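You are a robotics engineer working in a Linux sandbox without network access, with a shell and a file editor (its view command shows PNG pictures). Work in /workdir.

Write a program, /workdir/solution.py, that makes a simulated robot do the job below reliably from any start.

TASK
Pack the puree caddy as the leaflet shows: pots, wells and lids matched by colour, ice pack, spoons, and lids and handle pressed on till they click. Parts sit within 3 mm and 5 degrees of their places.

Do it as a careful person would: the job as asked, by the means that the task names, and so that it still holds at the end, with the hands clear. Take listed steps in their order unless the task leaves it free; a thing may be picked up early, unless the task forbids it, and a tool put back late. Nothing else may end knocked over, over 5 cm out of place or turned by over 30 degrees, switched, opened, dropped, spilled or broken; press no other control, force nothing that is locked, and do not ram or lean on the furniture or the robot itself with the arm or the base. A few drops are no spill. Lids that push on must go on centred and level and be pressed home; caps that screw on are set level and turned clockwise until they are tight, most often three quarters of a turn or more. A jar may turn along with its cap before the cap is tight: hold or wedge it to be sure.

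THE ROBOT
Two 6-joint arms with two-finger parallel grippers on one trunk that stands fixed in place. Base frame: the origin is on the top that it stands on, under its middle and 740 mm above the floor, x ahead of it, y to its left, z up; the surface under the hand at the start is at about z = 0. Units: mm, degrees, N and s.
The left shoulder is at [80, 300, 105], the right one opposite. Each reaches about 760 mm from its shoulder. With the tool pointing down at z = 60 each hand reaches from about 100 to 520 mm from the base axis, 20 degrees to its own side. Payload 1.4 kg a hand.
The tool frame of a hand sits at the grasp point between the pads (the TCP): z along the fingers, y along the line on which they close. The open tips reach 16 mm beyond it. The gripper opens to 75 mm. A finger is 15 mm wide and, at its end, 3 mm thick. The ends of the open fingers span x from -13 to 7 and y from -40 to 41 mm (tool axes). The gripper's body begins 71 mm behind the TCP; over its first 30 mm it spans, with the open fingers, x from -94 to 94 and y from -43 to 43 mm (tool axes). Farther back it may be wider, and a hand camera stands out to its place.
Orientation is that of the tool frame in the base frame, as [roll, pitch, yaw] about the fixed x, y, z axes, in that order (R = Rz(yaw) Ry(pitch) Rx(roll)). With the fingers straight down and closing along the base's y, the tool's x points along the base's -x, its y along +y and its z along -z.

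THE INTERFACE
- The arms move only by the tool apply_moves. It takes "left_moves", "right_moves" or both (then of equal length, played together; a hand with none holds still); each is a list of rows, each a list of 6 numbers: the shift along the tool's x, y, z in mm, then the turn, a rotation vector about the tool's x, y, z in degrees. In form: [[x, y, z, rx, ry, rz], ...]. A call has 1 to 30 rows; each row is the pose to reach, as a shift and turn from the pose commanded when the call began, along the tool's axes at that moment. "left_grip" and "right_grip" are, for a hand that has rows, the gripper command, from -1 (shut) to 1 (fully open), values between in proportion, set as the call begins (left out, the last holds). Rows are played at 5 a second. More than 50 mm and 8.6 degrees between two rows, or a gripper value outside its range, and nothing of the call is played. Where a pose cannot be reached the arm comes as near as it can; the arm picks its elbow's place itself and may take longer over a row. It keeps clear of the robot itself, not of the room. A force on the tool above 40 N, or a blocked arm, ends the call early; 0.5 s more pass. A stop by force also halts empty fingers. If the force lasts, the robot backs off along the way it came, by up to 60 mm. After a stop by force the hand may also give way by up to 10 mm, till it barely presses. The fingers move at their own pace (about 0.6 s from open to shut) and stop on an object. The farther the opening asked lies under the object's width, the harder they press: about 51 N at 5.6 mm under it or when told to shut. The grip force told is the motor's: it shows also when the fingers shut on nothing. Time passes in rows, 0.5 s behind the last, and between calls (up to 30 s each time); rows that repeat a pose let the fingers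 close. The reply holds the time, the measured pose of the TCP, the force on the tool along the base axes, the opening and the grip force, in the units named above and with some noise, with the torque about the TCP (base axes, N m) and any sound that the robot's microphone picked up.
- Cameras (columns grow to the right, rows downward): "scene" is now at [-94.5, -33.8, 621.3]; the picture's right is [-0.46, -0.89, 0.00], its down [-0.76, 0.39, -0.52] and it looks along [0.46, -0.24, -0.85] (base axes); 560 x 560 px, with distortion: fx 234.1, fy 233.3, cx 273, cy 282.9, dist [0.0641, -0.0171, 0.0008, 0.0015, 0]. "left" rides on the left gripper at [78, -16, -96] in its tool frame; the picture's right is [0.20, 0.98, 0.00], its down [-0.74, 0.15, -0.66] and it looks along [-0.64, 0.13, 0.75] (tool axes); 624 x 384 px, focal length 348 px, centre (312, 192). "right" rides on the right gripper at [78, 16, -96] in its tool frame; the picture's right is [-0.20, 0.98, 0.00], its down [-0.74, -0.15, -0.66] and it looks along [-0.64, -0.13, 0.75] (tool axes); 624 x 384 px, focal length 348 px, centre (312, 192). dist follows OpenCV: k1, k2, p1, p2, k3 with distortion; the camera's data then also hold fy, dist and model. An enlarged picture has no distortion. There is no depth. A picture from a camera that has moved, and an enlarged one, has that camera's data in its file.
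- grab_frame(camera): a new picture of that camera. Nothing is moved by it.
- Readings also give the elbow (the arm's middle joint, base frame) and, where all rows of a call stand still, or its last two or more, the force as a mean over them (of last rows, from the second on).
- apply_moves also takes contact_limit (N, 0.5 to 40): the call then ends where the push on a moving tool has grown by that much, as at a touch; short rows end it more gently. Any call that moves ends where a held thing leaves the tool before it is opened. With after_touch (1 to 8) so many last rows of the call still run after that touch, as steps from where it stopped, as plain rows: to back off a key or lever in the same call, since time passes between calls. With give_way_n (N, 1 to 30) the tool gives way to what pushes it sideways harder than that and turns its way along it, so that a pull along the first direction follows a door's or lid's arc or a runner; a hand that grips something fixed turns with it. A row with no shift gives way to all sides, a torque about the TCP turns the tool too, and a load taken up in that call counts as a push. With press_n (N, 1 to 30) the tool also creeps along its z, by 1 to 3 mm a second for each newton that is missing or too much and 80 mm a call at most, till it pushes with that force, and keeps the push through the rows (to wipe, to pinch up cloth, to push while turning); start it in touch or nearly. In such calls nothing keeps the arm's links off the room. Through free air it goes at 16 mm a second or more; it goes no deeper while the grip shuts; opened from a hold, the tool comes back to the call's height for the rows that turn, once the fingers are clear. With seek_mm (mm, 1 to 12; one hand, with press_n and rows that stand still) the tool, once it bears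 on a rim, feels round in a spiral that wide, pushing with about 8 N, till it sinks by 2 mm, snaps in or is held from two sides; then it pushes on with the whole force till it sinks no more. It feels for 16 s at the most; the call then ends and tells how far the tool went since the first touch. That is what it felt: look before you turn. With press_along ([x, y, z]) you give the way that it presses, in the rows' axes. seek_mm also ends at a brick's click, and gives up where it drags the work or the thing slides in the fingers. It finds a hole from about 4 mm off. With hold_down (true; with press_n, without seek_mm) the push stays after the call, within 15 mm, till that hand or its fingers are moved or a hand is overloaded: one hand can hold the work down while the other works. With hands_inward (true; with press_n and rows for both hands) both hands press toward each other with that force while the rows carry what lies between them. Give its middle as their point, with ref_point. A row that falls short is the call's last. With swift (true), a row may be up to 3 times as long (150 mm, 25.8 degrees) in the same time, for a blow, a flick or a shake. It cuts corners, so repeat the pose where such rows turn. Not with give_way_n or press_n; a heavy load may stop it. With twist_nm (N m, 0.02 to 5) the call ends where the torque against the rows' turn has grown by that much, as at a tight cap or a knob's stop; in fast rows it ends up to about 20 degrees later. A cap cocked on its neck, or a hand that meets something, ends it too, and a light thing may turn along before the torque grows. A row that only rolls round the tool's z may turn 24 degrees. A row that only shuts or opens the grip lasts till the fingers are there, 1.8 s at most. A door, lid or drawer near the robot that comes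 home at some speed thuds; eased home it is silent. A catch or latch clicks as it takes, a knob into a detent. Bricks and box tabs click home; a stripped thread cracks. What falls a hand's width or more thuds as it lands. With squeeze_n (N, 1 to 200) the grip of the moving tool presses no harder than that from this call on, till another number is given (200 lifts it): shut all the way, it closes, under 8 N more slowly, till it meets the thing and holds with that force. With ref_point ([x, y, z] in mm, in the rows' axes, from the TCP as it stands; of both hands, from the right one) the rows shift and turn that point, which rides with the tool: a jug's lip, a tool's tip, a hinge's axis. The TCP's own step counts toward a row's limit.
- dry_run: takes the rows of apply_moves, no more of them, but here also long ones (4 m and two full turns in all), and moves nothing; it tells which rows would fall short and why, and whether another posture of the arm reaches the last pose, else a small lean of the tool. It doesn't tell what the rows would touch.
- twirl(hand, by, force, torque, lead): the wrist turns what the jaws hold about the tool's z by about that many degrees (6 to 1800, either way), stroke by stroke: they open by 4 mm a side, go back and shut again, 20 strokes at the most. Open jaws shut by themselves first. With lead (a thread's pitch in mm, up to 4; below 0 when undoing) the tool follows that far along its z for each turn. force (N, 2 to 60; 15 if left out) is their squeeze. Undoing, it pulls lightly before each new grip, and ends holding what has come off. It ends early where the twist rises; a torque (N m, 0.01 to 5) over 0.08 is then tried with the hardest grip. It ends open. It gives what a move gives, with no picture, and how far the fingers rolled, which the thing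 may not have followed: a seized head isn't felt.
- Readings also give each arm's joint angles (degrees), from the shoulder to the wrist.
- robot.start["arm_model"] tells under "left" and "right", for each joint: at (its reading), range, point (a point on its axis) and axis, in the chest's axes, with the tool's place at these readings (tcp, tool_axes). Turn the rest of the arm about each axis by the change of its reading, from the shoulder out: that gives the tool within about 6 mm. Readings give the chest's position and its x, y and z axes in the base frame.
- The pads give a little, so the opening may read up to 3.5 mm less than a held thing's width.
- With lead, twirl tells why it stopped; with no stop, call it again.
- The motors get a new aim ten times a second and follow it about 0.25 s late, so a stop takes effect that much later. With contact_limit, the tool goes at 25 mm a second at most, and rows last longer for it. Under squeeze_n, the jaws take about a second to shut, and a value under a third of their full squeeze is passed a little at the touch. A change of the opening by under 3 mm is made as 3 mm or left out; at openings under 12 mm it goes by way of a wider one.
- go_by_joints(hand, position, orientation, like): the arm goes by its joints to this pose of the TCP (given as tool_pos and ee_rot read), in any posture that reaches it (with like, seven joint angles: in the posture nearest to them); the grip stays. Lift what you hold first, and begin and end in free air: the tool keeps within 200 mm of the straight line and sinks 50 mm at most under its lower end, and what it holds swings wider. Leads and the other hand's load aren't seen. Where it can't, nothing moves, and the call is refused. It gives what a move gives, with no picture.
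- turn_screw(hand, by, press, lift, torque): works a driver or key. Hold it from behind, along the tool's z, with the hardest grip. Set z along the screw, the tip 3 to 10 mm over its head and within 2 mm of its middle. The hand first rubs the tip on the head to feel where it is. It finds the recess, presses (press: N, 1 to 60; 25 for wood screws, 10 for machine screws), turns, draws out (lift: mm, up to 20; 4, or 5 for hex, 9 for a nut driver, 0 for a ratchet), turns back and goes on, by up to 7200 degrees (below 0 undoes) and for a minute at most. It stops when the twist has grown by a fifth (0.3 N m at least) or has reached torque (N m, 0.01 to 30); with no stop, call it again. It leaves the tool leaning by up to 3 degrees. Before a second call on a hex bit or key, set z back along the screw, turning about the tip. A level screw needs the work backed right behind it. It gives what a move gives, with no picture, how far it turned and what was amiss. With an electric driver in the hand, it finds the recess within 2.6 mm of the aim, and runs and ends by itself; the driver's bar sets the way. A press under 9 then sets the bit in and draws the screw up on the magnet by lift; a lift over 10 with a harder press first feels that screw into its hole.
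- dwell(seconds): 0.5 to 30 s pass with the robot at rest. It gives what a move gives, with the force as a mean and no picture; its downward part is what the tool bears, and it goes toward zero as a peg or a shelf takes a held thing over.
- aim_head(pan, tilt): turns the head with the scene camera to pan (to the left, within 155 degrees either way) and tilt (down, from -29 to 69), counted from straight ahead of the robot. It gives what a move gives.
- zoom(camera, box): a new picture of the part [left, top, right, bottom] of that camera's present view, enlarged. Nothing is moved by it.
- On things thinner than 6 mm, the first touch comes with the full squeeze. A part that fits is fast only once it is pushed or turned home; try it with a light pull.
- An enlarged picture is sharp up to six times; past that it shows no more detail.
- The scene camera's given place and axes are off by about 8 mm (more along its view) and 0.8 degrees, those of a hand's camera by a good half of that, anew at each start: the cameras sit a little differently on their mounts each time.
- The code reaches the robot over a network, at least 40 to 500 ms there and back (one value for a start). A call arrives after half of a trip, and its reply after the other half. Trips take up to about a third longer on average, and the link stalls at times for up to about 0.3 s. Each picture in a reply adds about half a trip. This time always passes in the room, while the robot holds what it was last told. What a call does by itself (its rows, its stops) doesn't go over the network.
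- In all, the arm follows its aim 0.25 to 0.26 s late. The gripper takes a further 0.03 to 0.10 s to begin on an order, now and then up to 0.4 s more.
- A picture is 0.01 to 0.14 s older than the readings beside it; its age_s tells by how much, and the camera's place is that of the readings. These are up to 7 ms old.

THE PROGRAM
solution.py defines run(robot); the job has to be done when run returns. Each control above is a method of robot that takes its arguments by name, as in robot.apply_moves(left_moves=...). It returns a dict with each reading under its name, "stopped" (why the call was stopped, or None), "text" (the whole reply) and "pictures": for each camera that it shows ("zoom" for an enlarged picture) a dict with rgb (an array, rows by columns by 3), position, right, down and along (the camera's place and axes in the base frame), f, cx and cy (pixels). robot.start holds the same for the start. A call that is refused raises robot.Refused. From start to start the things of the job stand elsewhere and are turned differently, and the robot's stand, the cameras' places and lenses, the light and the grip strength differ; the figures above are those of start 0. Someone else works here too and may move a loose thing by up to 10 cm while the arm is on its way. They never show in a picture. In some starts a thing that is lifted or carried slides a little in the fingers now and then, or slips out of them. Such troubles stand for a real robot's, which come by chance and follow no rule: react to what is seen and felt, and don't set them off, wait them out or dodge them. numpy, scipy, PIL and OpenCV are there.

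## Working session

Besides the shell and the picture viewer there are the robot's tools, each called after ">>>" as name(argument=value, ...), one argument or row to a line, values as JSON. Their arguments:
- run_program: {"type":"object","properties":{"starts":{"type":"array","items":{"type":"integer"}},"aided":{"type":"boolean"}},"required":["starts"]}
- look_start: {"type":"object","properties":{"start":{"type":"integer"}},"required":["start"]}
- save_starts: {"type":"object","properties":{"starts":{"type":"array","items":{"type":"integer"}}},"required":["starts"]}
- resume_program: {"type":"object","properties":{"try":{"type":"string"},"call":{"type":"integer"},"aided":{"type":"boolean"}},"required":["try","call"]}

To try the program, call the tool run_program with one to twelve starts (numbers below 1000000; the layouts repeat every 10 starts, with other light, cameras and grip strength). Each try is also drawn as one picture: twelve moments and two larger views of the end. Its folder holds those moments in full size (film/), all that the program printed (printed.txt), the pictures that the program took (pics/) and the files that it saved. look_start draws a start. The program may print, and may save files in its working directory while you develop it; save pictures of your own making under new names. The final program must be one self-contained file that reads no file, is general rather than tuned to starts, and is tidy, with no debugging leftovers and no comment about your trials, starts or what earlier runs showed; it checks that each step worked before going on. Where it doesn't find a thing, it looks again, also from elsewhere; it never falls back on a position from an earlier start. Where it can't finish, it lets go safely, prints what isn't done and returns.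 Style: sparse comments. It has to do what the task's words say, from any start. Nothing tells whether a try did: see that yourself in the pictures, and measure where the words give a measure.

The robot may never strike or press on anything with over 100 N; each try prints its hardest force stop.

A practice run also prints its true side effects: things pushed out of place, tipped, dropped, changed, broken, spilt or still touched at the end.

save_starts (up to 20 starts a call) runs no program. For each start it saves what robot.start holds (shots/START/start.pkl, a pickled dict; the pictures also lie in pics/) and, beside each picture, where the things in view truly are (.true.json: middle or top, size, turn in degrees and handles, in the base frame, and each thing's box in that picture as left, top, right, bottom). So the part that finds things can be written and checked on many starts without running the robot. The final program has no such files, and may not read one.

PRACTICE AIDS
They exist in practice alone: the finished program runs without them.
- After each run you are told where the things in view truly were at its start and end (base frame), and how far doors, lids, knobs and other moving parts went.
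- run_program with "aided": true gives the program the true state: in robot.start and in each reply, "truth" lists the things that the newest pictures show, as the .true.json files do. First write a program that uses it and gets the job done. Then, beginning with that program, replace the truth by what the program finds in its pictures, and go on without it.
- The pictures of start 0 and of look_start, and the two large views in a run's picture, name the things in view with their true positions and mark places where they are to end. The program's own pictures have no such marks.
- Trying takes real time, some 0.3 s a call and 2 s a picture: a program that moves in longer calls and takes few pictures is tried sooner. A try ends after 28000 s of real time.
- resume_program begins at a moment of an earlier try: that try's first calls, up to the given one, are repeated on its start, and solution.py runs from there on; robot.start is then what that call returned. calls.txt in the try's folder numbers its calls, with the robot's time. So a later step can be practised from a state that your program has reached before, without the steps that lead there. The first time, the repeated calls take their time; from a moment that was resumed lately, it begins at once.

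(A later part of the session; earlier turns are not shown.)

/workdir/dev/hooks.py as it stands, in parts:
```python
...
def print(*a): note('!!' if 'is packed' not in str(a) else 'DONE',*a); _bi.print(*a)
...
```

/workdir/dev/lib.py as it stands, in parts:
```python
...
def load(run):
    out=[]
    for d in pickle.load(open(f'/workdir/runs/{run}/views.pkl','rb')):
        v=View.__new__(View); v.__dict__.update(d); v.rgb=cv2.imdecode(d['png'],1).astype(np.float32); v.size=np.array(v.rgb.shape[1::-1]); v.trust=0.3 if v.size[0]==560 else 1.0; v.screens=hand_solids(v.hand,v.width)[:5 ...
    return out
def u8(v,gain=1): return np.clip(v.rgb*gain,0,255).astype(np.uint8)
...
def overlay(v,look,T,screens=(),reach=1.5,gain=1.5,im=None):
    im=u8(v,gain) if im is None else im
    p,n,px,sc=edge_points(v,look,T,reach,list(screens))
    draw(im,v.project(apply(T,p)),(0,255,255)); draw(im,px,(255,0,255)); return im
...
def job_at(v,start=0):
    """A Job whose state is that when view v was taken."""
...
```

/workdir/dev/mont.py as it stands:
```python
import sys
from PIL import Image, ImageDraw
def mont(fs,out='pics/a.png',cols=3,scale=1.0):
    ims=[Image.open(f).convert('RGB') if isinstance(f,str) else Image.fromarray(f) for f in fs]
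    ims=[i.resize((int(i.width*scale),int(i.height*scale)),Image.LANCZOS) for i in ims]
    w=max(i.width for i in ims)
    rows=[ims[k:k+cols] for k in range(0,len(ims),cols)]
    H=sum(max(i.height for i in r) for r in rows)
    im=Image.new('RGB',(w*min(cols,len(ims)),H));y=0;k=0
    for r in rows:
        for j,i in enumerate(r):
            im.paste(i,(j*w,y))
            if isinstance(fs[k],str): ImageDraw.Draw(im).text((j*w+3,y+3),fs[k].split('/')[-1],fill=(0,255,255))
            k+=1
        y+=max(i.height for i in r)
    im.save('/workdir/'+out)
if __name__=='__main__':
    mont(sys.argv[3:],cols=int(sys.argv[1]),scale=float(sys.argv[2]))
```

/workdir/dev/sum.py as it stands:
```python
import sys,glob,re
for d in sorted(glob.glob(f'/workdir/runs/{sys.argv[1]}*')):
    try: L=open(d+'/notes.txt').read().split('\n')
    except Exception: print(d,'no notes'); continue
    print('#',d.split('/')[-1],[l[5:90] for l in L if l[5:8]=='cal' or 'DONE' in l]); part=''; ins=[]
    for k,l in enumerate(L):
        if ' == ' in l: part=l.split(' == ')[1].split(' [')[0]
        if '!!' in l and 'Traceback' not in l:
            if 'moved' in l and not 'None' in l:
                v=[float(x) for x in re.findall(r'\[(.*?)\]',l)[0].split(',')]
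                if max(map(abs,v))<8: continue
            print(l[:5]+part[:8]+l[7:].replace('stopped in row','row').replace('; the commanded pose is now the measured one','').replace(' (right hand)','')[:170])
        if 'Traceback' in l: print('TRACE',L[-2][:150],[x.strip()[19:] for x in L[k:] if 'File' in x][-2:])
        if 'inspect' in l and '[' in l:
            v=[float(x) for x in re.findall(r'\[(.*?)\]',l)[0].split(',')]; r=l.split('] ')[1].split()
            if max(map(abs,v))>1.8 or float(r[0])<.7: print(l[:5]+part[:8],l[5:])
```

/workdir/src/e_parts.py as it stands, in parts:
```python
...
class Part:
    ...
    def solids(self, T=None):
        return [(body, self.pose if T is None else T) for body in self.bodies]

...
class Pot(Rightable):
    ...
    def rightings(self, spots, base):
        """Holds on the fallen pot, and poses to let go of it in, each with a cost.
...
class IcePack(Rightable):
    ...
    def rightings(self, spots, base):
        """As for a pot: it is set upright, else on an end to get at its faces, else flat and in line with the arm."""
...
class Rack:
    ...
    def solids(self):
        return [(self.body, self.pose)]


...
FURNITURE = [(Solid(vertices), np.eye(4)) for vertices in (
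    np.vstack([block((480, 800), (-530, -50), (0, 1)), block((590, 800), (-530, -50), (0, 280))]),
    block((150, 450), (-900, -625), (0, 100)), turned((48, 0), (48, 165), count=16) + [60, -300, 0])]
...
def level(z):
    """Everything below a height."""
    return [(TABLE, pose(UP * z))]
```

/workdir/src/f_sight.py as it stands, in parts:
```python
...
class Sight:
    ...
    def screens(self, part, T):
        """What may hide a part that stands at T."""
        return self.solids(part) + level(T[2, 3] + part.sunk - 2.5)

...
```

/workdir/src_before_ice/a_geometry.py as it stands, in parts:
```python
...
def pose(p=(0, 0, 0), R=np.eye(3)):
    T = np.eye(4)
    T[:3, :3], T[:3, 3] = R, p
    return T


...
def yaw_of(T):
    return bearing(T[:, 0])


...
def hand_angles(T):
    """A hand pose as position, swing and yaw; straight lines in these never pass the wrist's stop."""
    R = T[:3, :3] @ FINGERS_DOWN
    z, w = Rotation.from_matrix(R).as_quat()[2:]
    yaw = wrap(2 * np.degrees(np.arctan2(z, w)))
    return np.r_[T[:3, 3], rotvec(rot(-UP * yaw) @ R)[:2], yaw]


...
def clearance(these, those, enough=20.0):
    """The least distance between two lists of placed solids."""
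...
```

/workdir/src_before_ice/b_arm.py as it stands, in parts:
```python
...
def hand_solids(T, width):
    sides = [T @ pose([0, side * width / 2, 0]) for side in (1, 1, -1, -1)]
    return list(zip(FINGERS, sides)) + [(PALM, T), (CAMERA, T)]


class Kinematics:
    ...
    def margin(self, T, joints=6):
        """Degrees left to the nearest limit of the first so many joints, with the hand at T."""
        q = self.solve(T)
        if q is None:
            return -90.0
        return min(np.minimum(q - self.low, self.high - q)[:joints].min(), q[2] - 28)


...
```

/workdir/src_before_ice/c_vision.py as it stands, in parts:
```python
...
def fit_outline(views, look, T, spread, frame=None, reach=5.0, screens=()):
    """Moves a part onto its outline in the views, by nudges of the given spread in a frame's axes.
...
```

>>> run_program(
  starts=[6,30,7,33,38,2],
)

```text
start 6: the program ran to its end; ended at 1301 s after 950 calls; force stops 0; side effects: none; picture: runs/050_start6/film.png
truly, at the start (base frame, mm): puree caddy middle [293.0, -243.0, 15.0], turned -90.0 degrees; carrot puree pot middle [338.0, 72.0, 39.0], turned -119.0 degrees; pea puree pot middle [247.0, -18.0, 39.0], turned -99.0 degrees; plum puree pot middle [332.0, -24.0, 39.0], turned -79.0 degrees; banana puree pot middle [254.0, 78.0, 39.0], turned -59.0 degrees; ice pack middle [435.0, 17.0, 35.0], turned -94.0 degrees; feeding spoon middle [393.0, -440.0, 71.0], turned -89.0 degrees; feeding spoon middle [394.0, -520.0, 71.0], turned -89.0 degrees; orange pot lid middle [239.0, -529.0, 15.0], turned -89.0 degrees; green pot lid middle [323.0, -432.0, 15.0], turned -89.0 degrees; purple pot lid middle [238.0, -433.0, 15.0], turned -89.0 degrees; yellow pot lid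 middle [324.0, -528.0, 15.0], turned -89.0 degrees; caddy handle middle [435.0, -479.0, 70.0], turned -89.0 degrees; right caddy parts board middle [323.0, -480.0, 17.0], turned -89.0 degrees; small laundry bin middle [305.0, -735.0, 38.0], turned -90.0 degrees; orange t-shirt middle [317.0, -742.0, 33.0], its own corners (two of the hem, then the upper outer ends) [[262.0, -773.0, 6.0], [273.0, -707.0, 6.0], [298.0, -658.0, 8.0], [345.0, -766.0, 5.0]], the middle of its top edge [317.0, -680.0, 31.0], 21% lying open
truly, at the end (base frame, mm): puree caddy middle [293.0, -243.0, 15.0], turned -90.0 degrees; carrot puree pot middle [342.0, -201.0, 31.0], turned -90.0 degrees; pea puree pot middle [343.0, -285.0, 31.0], turned -90.0 degrees; plum puree pot middle [241.0, -201.0, 31.0], turned -90.0 degrees; banana puree pot middle [243.0, -285.0, 31.0], turned -90.0 degrees; ice pack middle [292.0, -243.0, 37.0], turned -90.0 degrees; feeding spoon middle [345.0, -343.0, 66.0], turned -91.0 degrees; feeding spoon middle [241.0, -343.0, 66.0], turned -90.0 degrees; orange pot lid middle [342.0, -201.0, 55.0], turned -49.0 degrees; green pot lid middle [343.0, -285.0, 55.0], turned -49.0 degrees; purple pot lid middle [241.0, -201.0, 55.0], turned -29.0 degrees; yellow pot lid middle [243.0, -285.0, 55.0], turned -29.0 degrees; caddy handle middle [293.0, -243.0, 67.0], turned -89.0 degrees; right caddy parts board middle [324.0, -482.0, 17.0], turned -89.0 degrees; small laundry bin middle [305.0, -735.0, 38.0], turned -90.0 degrees; orange t-shirt middle [317.0, -742.0, 33.0], its own corners (two of the hem, then the upper outer ends) [[262.0, -773.0, 6.0], [273.0, -707.0, 6.0], [298.0, -658.0, 8.0], [345.0, -766.0, 5.0]], the middle of its top edge [317.0, -680.0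, 31.0], 21% lying open
Trying again: there is no free way for the hand.
Trying again: there is no free way for the hand.
Trying again: there is no free way for the hand.
Trying again: there is no free way for the hand.
Trying again: dropped for the test.

start 30: the program ran to its end; ended at 2172 s after 1135 calls; force stops 0; side effects: none; picture: runs/050_start30/film.png
truly, at the start (base frame, mm): puree caddy middle [284.0, -241.0, 15.0], turned -91.0 degrees; carrot puree pot middle [318.0, 69.0, 39.0], turned -112.0 degrees; pea puree pot middle [238.0, -32.0, 39.0], turned -92.0 degrees; plum puree pot middle [323.0, -27.0, 39.0], turned -72.0 degrees; banana puree pot middle [233.0, 64.0, 39.0], turned -52.0 degrees; ice pack middle [420.0, 26.0, 35.0], turned -87.0 degrees; feeding spoon middle [395.0, -440.0, 71.0], turned -90.0 degrees; feeding spoon middle [395.0, -520.0, 71.0], turned -90.0 degrees; orange pot lid middle [240.0, -528.0, 15.0], turned -90.0 degrees; green pot lid middle [325.0, -432.0, 15.0], turned -90.0 degrees; purple pot lid middle [240.0, -432.0, 15.0], turned -90.0 degrees; yellow pot lid middle [325.0, -528.0, 15.0], turned -90.0 degrees; caddy handle middle [437.0, -480.0, 70.0], turned -90.0 degrees; right caddy parts board middle [325.0, -480.0, 17.0], turned -90.0 degrees; small laundry bin middle [305.0, -735.0, 38.0], turned -90.0 degrees; orange t-shirt middle [317.0, -742.0, 33.0], its own corners (two of the hem, then the upper outer ends) [[262.0, -773.0, 6.0], [273.0, -707.0, 6.0], [298.0, -658.0, 8.0], [345.0, -766.0, 5.0]], the middle of its top edge [317.0, -680.0, 31.0], 21% lying open
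truly, at the end (base frame, mm): puree caddy middle [284.0, -241.0, 15.0], turned -91.0 degrees; carrot puree pot middle [336.0, -202.0, 31.0], turned -91.0 degrees; pea puree pot middle [333.0, -286.0, 31.0], turned -91.0 degrees; plum puree pot middle [234.0, -199.0, 31.0], turned -91.0 degrees; banana puree pot middle [234.0, -283.0, 31.0], turned -92.0 degrees; ice pack middle [319.0, 68.0, 45.0], turned -165.0 degrees; feeding spoon middle [395.0, -440.0, 71.0], turned -90.0 degrees; feeding spoon middle [395.0, -520.0, 71.0], turned -90.0 degrees; orange pot lid middle [336.0, -202.0, 55.0], turned -71.0 degrees; green pot lid middle [333.0, -286.0, 55.0], turned -69.0 degrees; purple pot lid middle [234.0, -199.0, 55.0], turned -9.0 degrees; yellow pot lid middle [234.0, -283.0, 55.0], turned -109.0 degrees; caddy handle middle [437.0, -480.0, 70.0], turned -90.0 degrees; right caddy parts board middle [325.0, -480.0, 17.0], turned -90.0 degrees; small laundry bin middle [305.0, -735.0, 38.0], turned -90.0 degrees; orange t-shirt middle [317.0, -742.0, 33.0], its own corners (two of the hem, then the upper outer ends) [[262.0, -773.0, 6.0], [273.0, -707.0, 6.0], [298.0, -658.0, 8.0], [345.0, -766.0, 5.0]], the middle of its top edge [317.0, -680.0, 31.0], 21% lying open
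Trying again: stopped in row 5 (right hand): the force on the tool changed by as much as was asked; the commanded pose now lies on the row's line, as far along as the tool got.
Trying again: there is no free way for the hand.
Trying again: there is no free way for the hand.
Trying again: there is no free way for the hand.
Trying again: there is no free way for the hand.
Trying again: dropped for the test.
Trying again: there is no room to stand the ice pack up.
Trying again: the ice pack would not stand.
Trying again: the ice pack would not stand.
Trying again: there is no room to stand the ice pack up.
Trying again: the fingers did not close on the ice pack.
Trying again: the ice pack was not where it had shown.

start 7: the program ran to its end; ended at 1372 s after 821 calls; force stops 0; side effects: none; picture: runs/050_start7/film.png
truly, at the start (base frame, mm): puree caddy middle [290.0, -225.0, 15.0], turned -96.0 degrees; carrot puree pot middle [330.0, 66.0, 39.0], turned -116.0 degrees; pea puree pot middle [244.0, -29.0, 39.0], turned -96.0 degrees; plum puree pot middle [329.0, -30.0, 39.0], turned -76.0 degrees; banana puree pot middle [245.0, 67.0, 39.0], turned -56.0 degrees; ice pack middle [429.0, 16.0, 35.0], turned -91.0 degrees; feeding spoon middle [376.0, -431.0, 71.0], turned -89.0 degrees; feeding spoon middle [378.0, -511.0, 71.0], turned -89.0 degrees; orange pot lid middle [223.0, -522.0, 15.0], turned -89.0 degrees; green pot lid middle [306.0, -425.0, 15.0], turned -89.0 degrees; purple pot lid middle [221.0, -426.0, 15.0], turned -89.0 degrees; yellow pot lid middle [308.0, -521.0, 15.0], turned -89.0 degrees; caddy handle middle [419.0, -471.0, 70.0], turned -89.0 degrees; right caddy parts board middle [307.0, -473.0,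 17.0], turned -89.0 degrees; small laundry bin middle [305.0, -735.0, 38.0], turned -90.0 degrees; orange t-shirt middle [317.0, -742.0, 33.0], its own corners (two of the hem, then the upper outer ends) [[262.0, -773.0, 6.0], [273.0, -707.0, 6.0], [298.0, -658.0, 8.0], [345.0, -766.0, 5.0]], the middle of its top edge [317.0, -680.0, 31.0], 21% lying open
truly, at the end (base frame, mm): puree caddy middle [290.0, -225.0, 15.0], turned -96.0 degrees; carrot puree pot middle [345.0, -188.0, 31.0], turned -95.0 degrees; pea puree pot middle [337.0, -272.0, 31.0], turned -96.0 degrees; plum puree pot middle [243.0, -179.0, 31.0], turned -97.0 degrees; banana puree pot middle [237.0, -262.0, 31.0], turned -96.0 degrees; ice pack middle [289.0, -226.0, 37.0], turned -96.0 degrees; feeding spoon middle [228.0, -319.0, 66.0], turned -95.0 degrees; feeding spoon middle [331.0, -330.0, 66.0], turned -96.0 degrees; orange pot lid middle [345.0, -188.0, 55.0], turned -28.0 degrees; green pot lid middle [337.0, -272.0, 55.0], turned -69.0 degrees; purple pot lid middle [243.0, -179.0, 55.0], turned -29.0 degrees; yellow pot lid middle [237.0, -262.0, 55.0], turned -27.0 degrees; caddy handle middle [290.0, -225.0, 67.0], turned -95.0 degrees; right caddy parts board middle [307.0, -474.0, 17.0], turned -89.0 degrees; small laundry bin middle [305.0, -735.0, 38.0], turned -90.0 degrees; orange t-shirt middle [317.0, -742.0, 33.0], its own corners (two of the hem, then the upper outer ends) [[262.0, -773.0, 6.0], [273.0, -707.0, 6.0], [298.0, -658.0, 8.0], [345.0, -766.0, 5.0]], the middle of its top edge [317.0, -680.0, 31.0], 21% lying open
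Trying again: there is no free way for the hand.
Trying again: there is no free way for the hand.
Trying again: the yellow lid slipped out of the fingers.
Trying again: dropped for the test.

start 33: the program ran to its end; ended at 1137 s after 665 calls; force stops 0; side effects: none; picture: runs/050_start33/film.png
truly, at the start (base frame, mm): puree caddy middle [266.0, -226.0, 15.0], turned -88.0 degrees; carrot puree pot middle [330.0, 77.0, 39.0], turned -110.0 degrees; pea puree pot middle [253.0, -26.0, 39.0], turned -90.0 degrees; plum puree pot middle [338.0, -19.0, 39.0], turned -70.0 degrees; banana puree pot middle [245.0, 70.0, 39.0], turned -50.0 degrees; ice pack middle [434.0, 37.0, 35.0], turned -85.0 degrees; feeding spoon middle [375.0, -442.0, 71.0], turned -87.0 degrees; feeding spoon middle [379.0, -522.0, 71.0], turned -87.0 degrees; orange pot lid middle [225.0, -539.0, 15.0], turned -87.0 degrees; green pot lid middle [304.0, -438.0, 15.0], turned -87.0 degrees; purple pot lid middle [220.0, -443.0, 15.0], turned -87.0 degrees; yellow pot lid middle [310.0, -534.0, 15.0], turned -87.0 degrees; caddy handle middle [419.0, -480.0, 70.0], turned -87.0 degrees; right caddy parts board middle [307.0, -486.0, 17.0], turned -87.0 degrees; small laundry bin middle [305.0, -735.0, 38.0], turned -90.0 degrees; orange t-shirt middle [317.0, -742.0, 33.0], its own corners (two of the hem, then the upper outer ends) [[262.0, -773.0, 6.0], [273.0, -707.0, 6.0], [298.0, -658.0, 8.0], [345.0, -766.0, 5.0]], the middle of its top edge [317.0, -680.0, 31.0], 21% lying open
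truly, at the end (base frame, mm): puree caddy middle [266.0, -226.0, 15.0], turned -88.0 degrees; carrot puree pot middle [314.0, -183.0, 31.0], turned -88.0 degrees; pea puree pot middle [319.0, -266.0, 31.0], turned -89.0 degrees; plum puree pot middle [214.0, -185.0, 31.0], turned -90.0 degrees; banana puree pot middle [218.0, -270.0, 31.0], turned -89.0 degrees; ice pack middle [457.0, -31.0, 24.0], turned -67.0 degrees; feeding spoon middle [375.0, -442.0, 71.0], turned -87.0 degrees; feeding spoon middle [380.0, -522.0, 71.0], turned -87.0 degrees; orange pot lid middle [314.0, -183.0, 55.0], turned -27.0 degrees; green pot lid middle [319.0, -266.0, 55.0], turned -67.0 degrees; purple pot lid middle [214.0, -185.0, 55.0], turned -27.0 degrees; yellow pot lid middle [218.0, -270.0, 55.0], turned -106.0 degrees; caddy handle middle [419.0, -480.0, 70.0], turned -87.0 degrees; right caddy parts board middle [307.0, -486.0, 17.0], turned -87.0 degrees; small laundry bin middle [305.0, -735.0, 38.0], turned -90.0 degrees; orange t-shirt middle [317.0, -742.0, 33.0], its own corners (two of the hem, then the upper outer ends) [[262.0, -773.0, 6.0], [273.0, -707.0, 6.0], [298.0, -658.0, 8.0], [345.0, -766.0, 5.0]], the middle of its top edge [317.0, -680.0, 31.0], 21% lying open
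Trying again: there is no free way for the hand.
Trying again: there is no free way for the hand.
Trying again: there is no free way for the hand.
Trying again: there is no free way for the hand.
Trying again: dropped for the test.
Trying again: there is no room to stand the ice pack up.
Trying again: there is no room to stand the ice pack up.
Trying again: there is no room to stand the ice pack up.
Trying again: there is no room to stand the ice pack up.
Trying again: there is no room to stand the ice pack up.
Trying again: there is no room to stand the ice pack up.

start 38: the program ran to its end; ended at 948 s after 642 calls; force stops 0; side effects: none; picture: runs/050_start38/film.png
truly, at the start (base frame, mm): puree caddy middle [288.0, -237.0, 15.0], turned -95.0 degrees; carrot puree pot middle [331.0, 65.0, 39.0], turned -121.0 degrees; pea puree pot middle [237.0, -22.0, 39.0], turned -101.0 degrees; plum puree pot middle [321.0, -31.0, 39.0], turned -81.0 degrees; banana puree pot middle [246.0, 73.0, 39.0], turned -61.0 degrees; ice pack middle [426.0, 7.0, 35.0], turned -96.0 degrees; feeding spoon middle [395.0, -440.0, 71.0], turned -90.0 degrees; feeding spoon middle [395.0, -520.0, 71.0], turned -90.0 degrees; orange pot lid middle [240.0, -528.0, 15.0], turned -90.0 degrees; green pot lid middle [325.0, -432.0, 15.0], turned -90.0 degrees; purple pot lid middle [240.0, -432.0, 15.0], turned -90.0 degrees; yellow pot lid middle [325.0, -528.0, 15.0], turned -90.0 degrees; caddy handle middle [437.0, -480.0, 70.0], turned -90.0 degrees; right caddy parts board middle [325.0, -480.0, 17.0], turned -90.0 degrees; small laundry bin middle [305.0, -735.0, 38.0], turned -90.0 degrees; orange t-shirt middle [317.0, -742.0, 33.0], its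 own corners (two of the hem, then the upper outer ends) [[262.0, -773.0, 6.0], [273.0, -707.0, 6.0], [298.0, -658.0, 8.0], [345.0, -766.0, 5.0]], the middle of its top edge [317.0, -680.0, 31.0], 21% lying open
truly, at the end (base frame, mm): puree caddy middle [289.0, -237.0, 15.0], turned -95.0 degrees; carrot puree pot middle [341.0, -201.0, 31.0], turned -94.0 degrees; pea puree pot middle [336.0, -284.0, 31.0], turned -95.0 degrees; plum puree pot middle [241.0, -191.0, 31.0], turned -94.0 degrees; banana puree pot middle [235.0, -276.0, 31.0], turned -95.0 degrees; ice pack middle [426.0, 7.0, 35.0], turned -96.0 degrees; feeding spoon middle [395.0, -440.0, 71.0], turned -90.0 degrees; feeding spoon middle [395.0, -520.0, 71.0], turned -90.0 degrees; orange pot lid middle [341.0, -201.0, 55.0], turned -31.0 degrees; green pot lid middle [336.0, -284.0, 55.0], turned -91.0 degrees; purple pot lid middle [241.0, -191.0, 55.0], turned -51.0 degrees; yellow pot lid middle [336.0, -530.0, 15.0], turned -88.0 degrees; caddy handle middle [437.0, -480.0, 70.0], turned -90.0 degrees; right caddy parts board middle [325.0, -480.0, 17.0], turned -90.0 degrees; small laundry bin middle [305.0, -735.0, 38.0], turned -90.0 degrees; orange t-shirt middle [317.0, -742.0, 33.0], its own corners (two of the hem, then the upper outer ends) [[262.0, -773.0, 6.0], [273.0, -707.0, 6.0], [298.0, -658.0, 8.0], [345.0, -766.0, 5.0]], the middle of its top edge [317.0, -680.0, 31.0], 21% lying open
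Trying again: there is no free way for the hand.
Trying again: there is no free way for the hand.
Trying again: there is no free way for the hand.
Trying again: there is no free way for the hand.
Trying again: there is no free way for the hand.
Trying again: there is no free way for the hand.
Trying again: there is no free way for the hand.

start 2: the program ran to its end; ended at 1071 s after 723 calls; force stops 0; side effects: none; picture: runs/050_start2/film.png
truly, at the start (base frame, mm): puree caddy middle [288.0, -231.0, 15.0], turned -93.0 degrees; carrot puree pot middle [324.0, 58.0, 39.0], turned -115.0 degrees; pea puree pot middle [239.0, -38.0, 39.0], turned -95.0 degrees; plum puree pot middle [324.0, -38.0, 39.0], turned -75.0 degrees; banana puree pot middle [239.0, 58.0, 39.0], turned -55.0 degrees; ice pack middle [424.0, 10.0, 35.0], turned -90.0 degrees; feeding spoon middle [399.0, -448.0, 71.0], turned -95.0 degrees; feeding spoon middle [392.0, -528.0, 71.0], turned -95.0 degrees; orange pot lid middle [237.0, -522.0, 15.0], turned -95.0 degrees; green pot lid middle [330.0, -434.0, 15.0], turned -95.0 degrees; purple pot lid middle [245.0, -427.0, 15.0], turned -95.0 degrees; yellow pot lid middle [321.0, -530.0, 15.0], turned -95.0 degrees; caddy handle middle [437.0, -492.0, 70.0], turned -95.0 degrees; right caddy parts board middle [326.0, -482.0, 17.0], turned -95.0 degrees; small laundry bin middle [305.0, -735.0, 38.0], turned -90.0 degrees; orange t-shirt middle [317.0, -742.0, 33.0], its own corners (two of the hem, then the upper outer ends) [[262.0, -773.0, 6.0], [273.0, -707.0, 6.0], [298.0, -658.0, 8.0], [345.0, -766.0, 5.0]], the middle of its top edge [317.0, -680.0, 31.0], 21% lying open
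truly, at the end (base frame, mm): puree caddy middle [288.0, -231.0, 15.0], turned -93.0 degrees; pea puree pot middle [337.0, -275.0, 31.0], turned -93.0 degrees; plum puree pot middle [239.0, -186.0, 31.0], turned -92.0 degrees; banana puree pot middle [237.0, -270.0, 31.0], turned -93.0 degrees; ice pack middle [290.0, -199.0, 57.0], turned -101.0 degrees; feeding spoon middle [399.0, -448.0, 71.0], turned -95.0 degrees; feeding spoon middle [392.0, -528.0, 71.0], turned -95.0 degrees; orange pot lid middle [340.0, -191.0, 55.0], turned -35.0 degrees; green pot lid middle [337.0, -275.0, 55.0], turned -55.0 degrees; purple pot lid middle [239.0, -186.0, 55.0], turned -13.0 degrees; yellow pot lid middle [237.0, -270.0, 55.0], turned -153.0 degrees; caddy handle middle [437.0, -492.0, 70.0], turned -95.0 degrees; right caddy parts board middle [326.0, -482.0, 17.0], turned -95.0 degrees; small laundry bin middle [305.0, -735.0, 38.0], turned -90.0 degrees; orange t-shirt middle [317.0, -742.0, 33.0], its own corners (two of the hem, then the upper outer ends) [[262.0, -773.0, 6.0], [273.0, -707.0, 6.0], [298.0, -658.0, 8.0], [345.0, -766.0, 5.0]], the middle of its top edge [317.0, -680.0, 31.0], 21% lying open; left caddy parts board middle [324.0, 10.0, 7.0], turned -90.0 degrees
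Trying again: stopped in row 5 (right hand): the force on the tool changed by as much as was asked; the commanded pose now lies on the row's line, as far along as the tool got.
Trying again: there is no free way for the hand.
Trying again: there is no free way for the hand.
Trying again: there is no free way for the hand.
Trying again: there is no free way for the hand.
Trying again: dropped for the test.
Trying again: there is no room to stand the ice pack up.
Trying again: there is no room to stand the ice pack up.
Trying again: there is no room to stand the ice pack up.
Trying again: there is no room to stand the ice pack up.
Trying again: there is no room to stand the ice pack up.
Trying again: there is no room to stand the ice pack up.
```

```bash
cd /workdir; sed -n '/== yellow lid/,$p' runs/050_start38/notes.txt | head -12 | cut -c1-170; python3 dev/sum.py 050 | grep -v measure_held | awk '/^#/{s=$2} s=="050_start30"||s=="050_start33"||s=="050_start2"' | grep -v "SHORT move \[' row" | cut -c1-180 | awk '!/no room/ || ++n<4'
```

```text
 548 == yellow lid [344.6,-529.3,9.1] -94.65 yaw -4 lean 25 twist 340
 571   measure_held [-0.1,-1.3,0.2,0.1,-0.1,0.]
 577   caddy_views [0.,0.,0.,0.7,-0.2,0.5,0.1,0.,-0.]
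 577 !! Trying again: there is no free way for the hand.
 600   lower True [-0.3,-0.2,-0.8,0.1,0.,0.] [-0.7,-0.3,4.4]
 607 !! body [247.1,-281.5,67.5,0.,-25.,35.4]
 607 == yellow lid [342.8,-530.1,8.9] -94.66 yaw 15 lean 25 twist 320
 624   measure_held [1.,-1.3,-0.9,0.1,0.2,-0.]
 632   caddy_views [0.,-0.,0.,1.,-0.5,0.2,0.1,0.1,-0.]
 632 !! Trying again: there is no free way for the hand.
 647   lower True [-0.2,-0.2,0.1,0.2,-0.1,-0.1] [1.2,-2.,8.7]
 655 !! body [246.,-282.2,67.,-0.,-35.,35.4]
# 050_start2 ['cal [278.9,-234.5,30.] -93.42 16 [1.5,-14.4]', 'DONE']
 108 carrot p lower False [-4.7,-1.5,22.2,-0.4,0.9,0.] [-0.3,-0.5,13.1]
 339 orange l STOP row 5: the force on the tool changed by as much as was asked; the commanded pose now l [223.,-521.3,37.] [-1.6,-0.3,3.7] 69.90
 341 orange l Trying again: row 5: the force on the tool changed by as much as was asked; the commanded pose now lies on the row's line, as far along as the tool got.
 350 orange l moved orange lid [21.2,18.2,-0.2,0.]
 533 yellow l Trying again: there is no free way for the hand.
 584 yellow l Trying again: there is no free way for the hand.
 632 yellow l Trying again: there is no free way for the hand.
 662 yellow l SHORT grip [] [306.7,-522.9,27.6,-0.1,-33.1,-33.5]
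 692 yellow l Trying again: there is no free way for the hand.
 805 ice pack DROP [325.5,-211.6,120.8,14.9,-23.8,85.9]
 807 ice pack Trying again: dropped for the test.
 818 ice pack spot [281.,-231.,35.,99.] [293.,-180.,35.,92.] [302.,-253.,35.,39.]
 841 ice pack fallen 4 [277.9,-228.9,24.6,92.4,77.2,0.9,-0.3,-0.]
 872 ice pack fallen 4 [259.7,-221.9,41.3,87.9,80.2,0.4,-0.9,0.]
 872 ice pack Trying again: there is no room to stand the ice pack up.
 908 ice pack fallen 4 [262.1,-222.6,37.5,96.,74.,0.7,-0.7,-0.1]
 908 ice pack Trying again: there is no room to stand the ice pack up.
 945 ice pack fallen 4 [262.4,-221.8,37.5,95.4,75.1,0.6,-0.8,-0.1]
 945 ice pack Trying again: there is no room to stand the ice pack up.
 978 ice pack fallen 4 [260.6,-222.9,39.5,97.,74.3,0.7,-0.7,-0.1]
1013 ice pack fallen 4 [258.8,-221.4,42.8,88.3,79.1,0.6,-0.8,0.]
1046 ice pack fallen 4 [262.,-222.4,37.9,96.2,73.8,0.7,-0.7,-0.1]
1065 ice pack FAILED the ice pack could not be packed
# 050_start30 ['cal [277.7,-244.,30.] -91.51 16 [-18.,5.6]', 'DONE']
 204 plum pot body [223.8,-285.6,52.,0.,0.,18.5]
 262 orange l STOP row 5: the force on the tool changed by as much as was asked; the commanded pose now l [232.3,-528.2,36.8] [-0.8,-0.2,3.6] 69.70
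 264 orange l Trying again: row 5: the force on the tool changed by as much as was asked; the commanded pose now lies on the row's line, as far along as the tool got.
 274 orange l moved orange lid [22.7,20.8,-0.,0.]
 452 yellow l Trying again: there is no free way for the hand.
 500 yellow l Trying again: there is no free way for the hand.
 521 yellow l body [220.1,-289.9,67.,0.,-35.,38.5]
 542 yellow l Trying again: there is no free way for the hand.
 586 yellow l Trying again: there is no free way for the hand.
 606 yellow l body [219.6,-290.2,66.6,0.,-40.,38.5]
 666 yellow l   inspect [0.8,-0.5,-0.7,2.,0.3,0.] 0.71 102.00
 691 ice pack DROP [313.7,-225.3,127.5,11.7,-27.2,90.6]
 693 ice pack Trying again: dropped for the test.
 704 ice pack spot [275.,-197.,35.,1.] [252.,-219.,35.,89.]
 725 ice pack fallen 4 [287.7,-197.8,15.1,7.9,-51.9,-0.1,-0.1,1.]
 767 ice pack spot [275.,-197.,35.,3.] [251.,-219.,35.,90.]
 790 ice pack fallen 4 [289.8,-197.5,14.9,7.2,-88.,-0.1,-0.,1.]
 834 ice pack spot [275.,-198.,35.,4.] [251.,-219.,35.,90.]
 856 ice pack fallen 4 [292.3,-199.1,12.4,8.,-121.8,-0.1,0.1,1.]
 900 ice pack spot [274.,-198.,35.,5.] [251.,-219.,35.,90.]
 919 ice pack fallen 4 [289.5,-198.,13.6,5.4,-75.6,-0.1,-0.,1.]
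 961 ice pack spot [274.,-198.,35.,4.] [251.,-219.,35.,92.]
 980 ice pack fallen 4 [282.9,-197.,17.4,17.6,-29.9,-0.1,-0.3,1.]
1007 ice pack fallen 4 [272.8,-198.9,54.5,47.6,176.6,-0.1,0.7,0.7]
1039 ice pack fallen 4 [291.5,-197.6,14.3,7.4,-116.3,-0.1,0.,1.]
1080 ice pack spot [275.,-197.,35.,2.] [252.,-218.,35.,89.]
1101 ice pack fallen 4 [284.7,-196.7,15.5,15.6,-33.1,-0.1,-0.2,1.]
1129 ice pack fallen 4 [288.5,-207.,13.1,6.8,-85.4,-0.1,-0.,1.]
1169 ice pack spot [274.,-198.,35.,4.] [252.,-218.,35.,89.]
1189 ice pack fallen 4 [285.2,-197.4,15.3,13.3,-32.8,-0.1,-0.2,1.]
1229 ice pack spot [275.,-197.,35.,1.] [252.,-218.,35.,89.]
1249 ice pack fallen 4 [290.1,-197.8,15.,7.,-99.7,-0.1,0.,1.]
1284 ice pack Trying again: the ice pack would not stand.
1296 ice pack spot [275.,-197.,35.,3.] [252.,-218.,35.,89.]
1316 ice pack fallen 4 [284.3,-196.8,17.,14.8,-36.1,-0.1,-0.2,1.]
1342 ice pack fallen 4 [287.5,-197.3,15.3,10.3,-51.,-0.1,-0.1,1.]
1383 ice pack spot [275.,-197.,35.,2.] [251.,-220.,35.,92.]
1403 ice pack fallen 4 [285.4,-197.1,16.4,12.4,-40.4,-0.1,-0.2,1.]
1442 ice pack spot [274.,-198.,35.,4.] [251.,-220.,35.,91.]
1462 ice pack fallen 4 [290.4,-198.9,15.2,7.5,-112.4,-0.1,0.,1.]
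1502 ice pack spot [275.,-197.,35.,2.] [252.,-219.,35.,89.]
1522 ice pack fallen 4 [284.8,-196.7,16.8,14.,-38.7,-0.1,-0.2,1.]
1548 ice pack fallen 4 [288.6,-197.5,13.8,7.6,-54.8,-0.1,-0.1,1.]
1582 ice pack Trying again: the ice pack would not stand.
1593 ice pack spot [275.,-197.,35.,0.] [252.,-218.,35.,89.]
1613 ice pack fallen 4 [288.1,-197.2,15.5,8.5,-63.4,-0.1,-0.1,1.]
1652 ice pack spot [274.,-198.,35.,4.] [251.,-219.,35.,90.]
1671 ice pack fallen 4 [282.9,-196.7,17.3,18.2,-30.5,-0.1,-0.3,0.9]
1696 ice pack fallen 4 [270.2,-197.,30.5,76.9,-10.2,-0.1,-1.,0.2]
1725 ice pack fallen 4 [270.7,-197.3,50.7,56.3,175.2,-0.1,0.8,0.6]
1725 ice pack righting [276.,-161.7,58.5,0.,20.,85.2] [341.2,76.3,68.6] 90.00 -160.00 [311.3,61.8,105.2,-4.8,-64.1,78.9]
1745 ice pack Trying again: the fingers did not close on the ice pack.
1762 ice pack fallen 4 [279.5,-211.2,54.1,20.9,-91.3,-0.4,-0.,0.9]
1762 ice pack righting [280.9,-183.3,76.7,0.,-40.,87.6] [312.3,65.8,13.6] 0.00 -165.00 [345.4,74.7,55.5,-0.4,-19.1,15.2]
1835 ice pack moved ice pack None
1841 ice pack spot [320.,66.,36.,4.]
1861 ice pack fallen 4 [312.2,65.,44.9,0.6,11.9,0.,-0.,1.]
1897 ice pack moved ice pack None
1904 ice pack spot [320.,66.,36.,3.]
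1924 ice pack fallen 4 [312.1,65.4,45.,0.4,-1.6,0.,-0.,1.]
1963 ice pack moved ice pack None
1969 ice pack spot [320.,66.,36.,3.]
1991 ice pack fallen 4 [311.3,65.1,45.6,0.4,-15.1,0.,-0.,1.]
2031 ice pack moved ice pack None
2037 ice pack spot [320.,66.,36.,4.]
2058 ice pack fallen 4 [312.1,65.1,45.,0.3,-12.3,0.,-0.,1.]
2095 ice pack moved ice pack None
2101 ice pack spot [320.,66.,36.,4.]
2123 ice pack fallen 4 [311.2,64.8,45.7,0.2,-57.1,0.,-0.,1.]
2162 ice pack moved ice pack None
2162 ice pack Trying again: the ice pack was not where it had shown.
2166 ice pack FAILED the ice pack could not be packed
# 050_start33 ['cal [266.1,-228.1,30.] -88.66 16 [-2.4,-14.4]', 'DONE']
 397 green li moved near spoon [9.3,1.4,-0.3,0.2]
 532 yellow l Trying again: there is no free way for the hand.
 580 yellow l Trying again: there is no free way for the hand.
 617 yellow l moved near spoon [-12.1,-3.7,0.5,0.5]
 644 yellow l Trying again: there is no free way for the hand.
 695 yellow l Trying again: there is no free way for the hand.
 806 yellow l   inspect [1.7,-1.2,-0.5,0.4,0.1,-0.] 0.62 86.00
 849 ice pack DROP [398.2,-23.7,123.8,-6.7,-28.7,95.8]
 852 ice pack Trying again: dropped for the test.
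 864 ice pack spot [450.,-35.,32.,91.]
 893 ice pack fallen 4 [456.6,-35.1,23.1,89.2,-157.8,-0.,1.,0.]
 924 ice pack fallen 4 [456.5,-34.7,23.8,90.2,-157.5,-0.,1.,-0.]
 964 ice pack fallen 4 [456.8,-34.5,23.9,89.1,-158.1,0.,1.,0.]
 999 ice pack fallen 4 [456.8,-34.7,23.1,90.3,-157.7,0.,1.,-0.]
1037 ice pack fallen 4 [456.5,-34.7,23.8,89.7,-158.,0.,1.,0.]
1073 ice pack fallen 4 [457.1,-34.8,22.9,91.3,-157.7,0.,1.,-0.]
1110 ice pack fallen 4 [456.7,-34.7,23.3,90.2,-157.5,-0.,1.,-0.]
1131 ice pack FAILED the ice pack could not be packed
```

```bash
cd /workdir/dev; cat > t_30.py <<'E'
from lib import *
import time
vs=load('050_start30')
k=[i for i,v in enumerate(vs) if 1834<v.t<1836]; ims=[]
for i in k:
    v=vs[i]; j=job_at(v,0); s=j.sight; p=j.P['ice pack']; p.sunk=0
    print(v.tag,hand_angles(v.hand),p.pose[:3,3],yaw_of(p.pose),fit_outline([v],p.look,p.pose,[6,6,.7,0,0,4],screens=s.screens(p,p.pose))[1:])
    ims.append(overlay(v,p.look,p.pose,s.screens(p,p.pose),3,1.2))
w=[v for v in vs if 703<v.t<705][4]; ims.append(u8(w,1.3))
w=[v for v in load('050_start2') if 817<v.t<819][4]; ims.append(u8(w,1.1))
mont(ims,cols=2)
vs=load('050_start33'); v=[x for x in vs if 925<x.t<966][0]
j=job_at(v,3); s=j.sight; p=j.P['ice pack']; p.sunk=0
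around=s.solids(p)+FURNITURE
for holds,rests in p.rightings([np.array([338,72,14])],j.arm.kin.base):
    for e,T in holds:
        a=hand_angles(T)
        if round(abs(a[4])) in (0,20,40): print(a.round(),round(clearance(hand_solids(T,76),around),1),round(clearance(hand_solids(T,76),level(p.ground)),1),round(j.arm.kin.margin(T)))
    break
E
python3 t_30.py
```

```text
check_round [274.89  55.04 111.21  -0.46 -24.28  15.58] [313.79  64.47  13.78] -165.06769643316557 (np.float64(0.6226415094339622), np.float64(132.0))
check_round [274.89  55.04 111.21  -0.46 -24.28  15.58] [313.79  64.47  13.78] -165.06769643316557 (np.float64(0.4745762711864407), np.float64(56.0))
[442.   1.  36.  -0.  40. -67.] 0.0 1.8 24
[441.   2.  35.   0.  20. -67.] 0.0 5.8 19
[441.   3.  32.   0.   0. -67.] 0.0 5.8 11
[440.   4.  33.  -0. -20. -67.] 10.2 5.8 -6
[440.   4.  32.   0. -40. -67.] 20.0 5.8 -90
[442.  -0.  36.  -0.  40. 113.] 20.0 1.8 -90
[442.  -1.  35.  -0.  20. 113.] 20.0 5.8 -90
[443.  -2.  32.   0.   0. 113.] 20.0 5.8 3
[443.  -3.  33.   0. -20. 113.] 17.4 5.8 15
[443.  -4.  32.   0. -40. 113.] 0.0 5.8 22
[471. -70.  35.  -0.  40. -67.] 0.0 1.4 12
[470. -68.  34.   0.  20. -67.] 0.0 5.4 15
[470. -67.  31.   0.   0. -67.] 0.0 5.4 13
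[469. -66.  32.  -0. -20. -67.] 0.0 5.4 6
[469. -66.  31.   0. -40. -67.] 0.0 5.4 -8
[471. -70.  35.  -0.  40. 113.] 0.0 1.4 -90
[472. -72.  34.  -0.  20. 113.] 0.0 5.4 2
[472. -73.  31.   0.   0. 113.] 0.0 5.4 11
[472. -73.  32.   0. -20. 113.] 0.0 5.4 14
[472. -74.  31.   0. -40. 113.] 0.0 5.4 12
```

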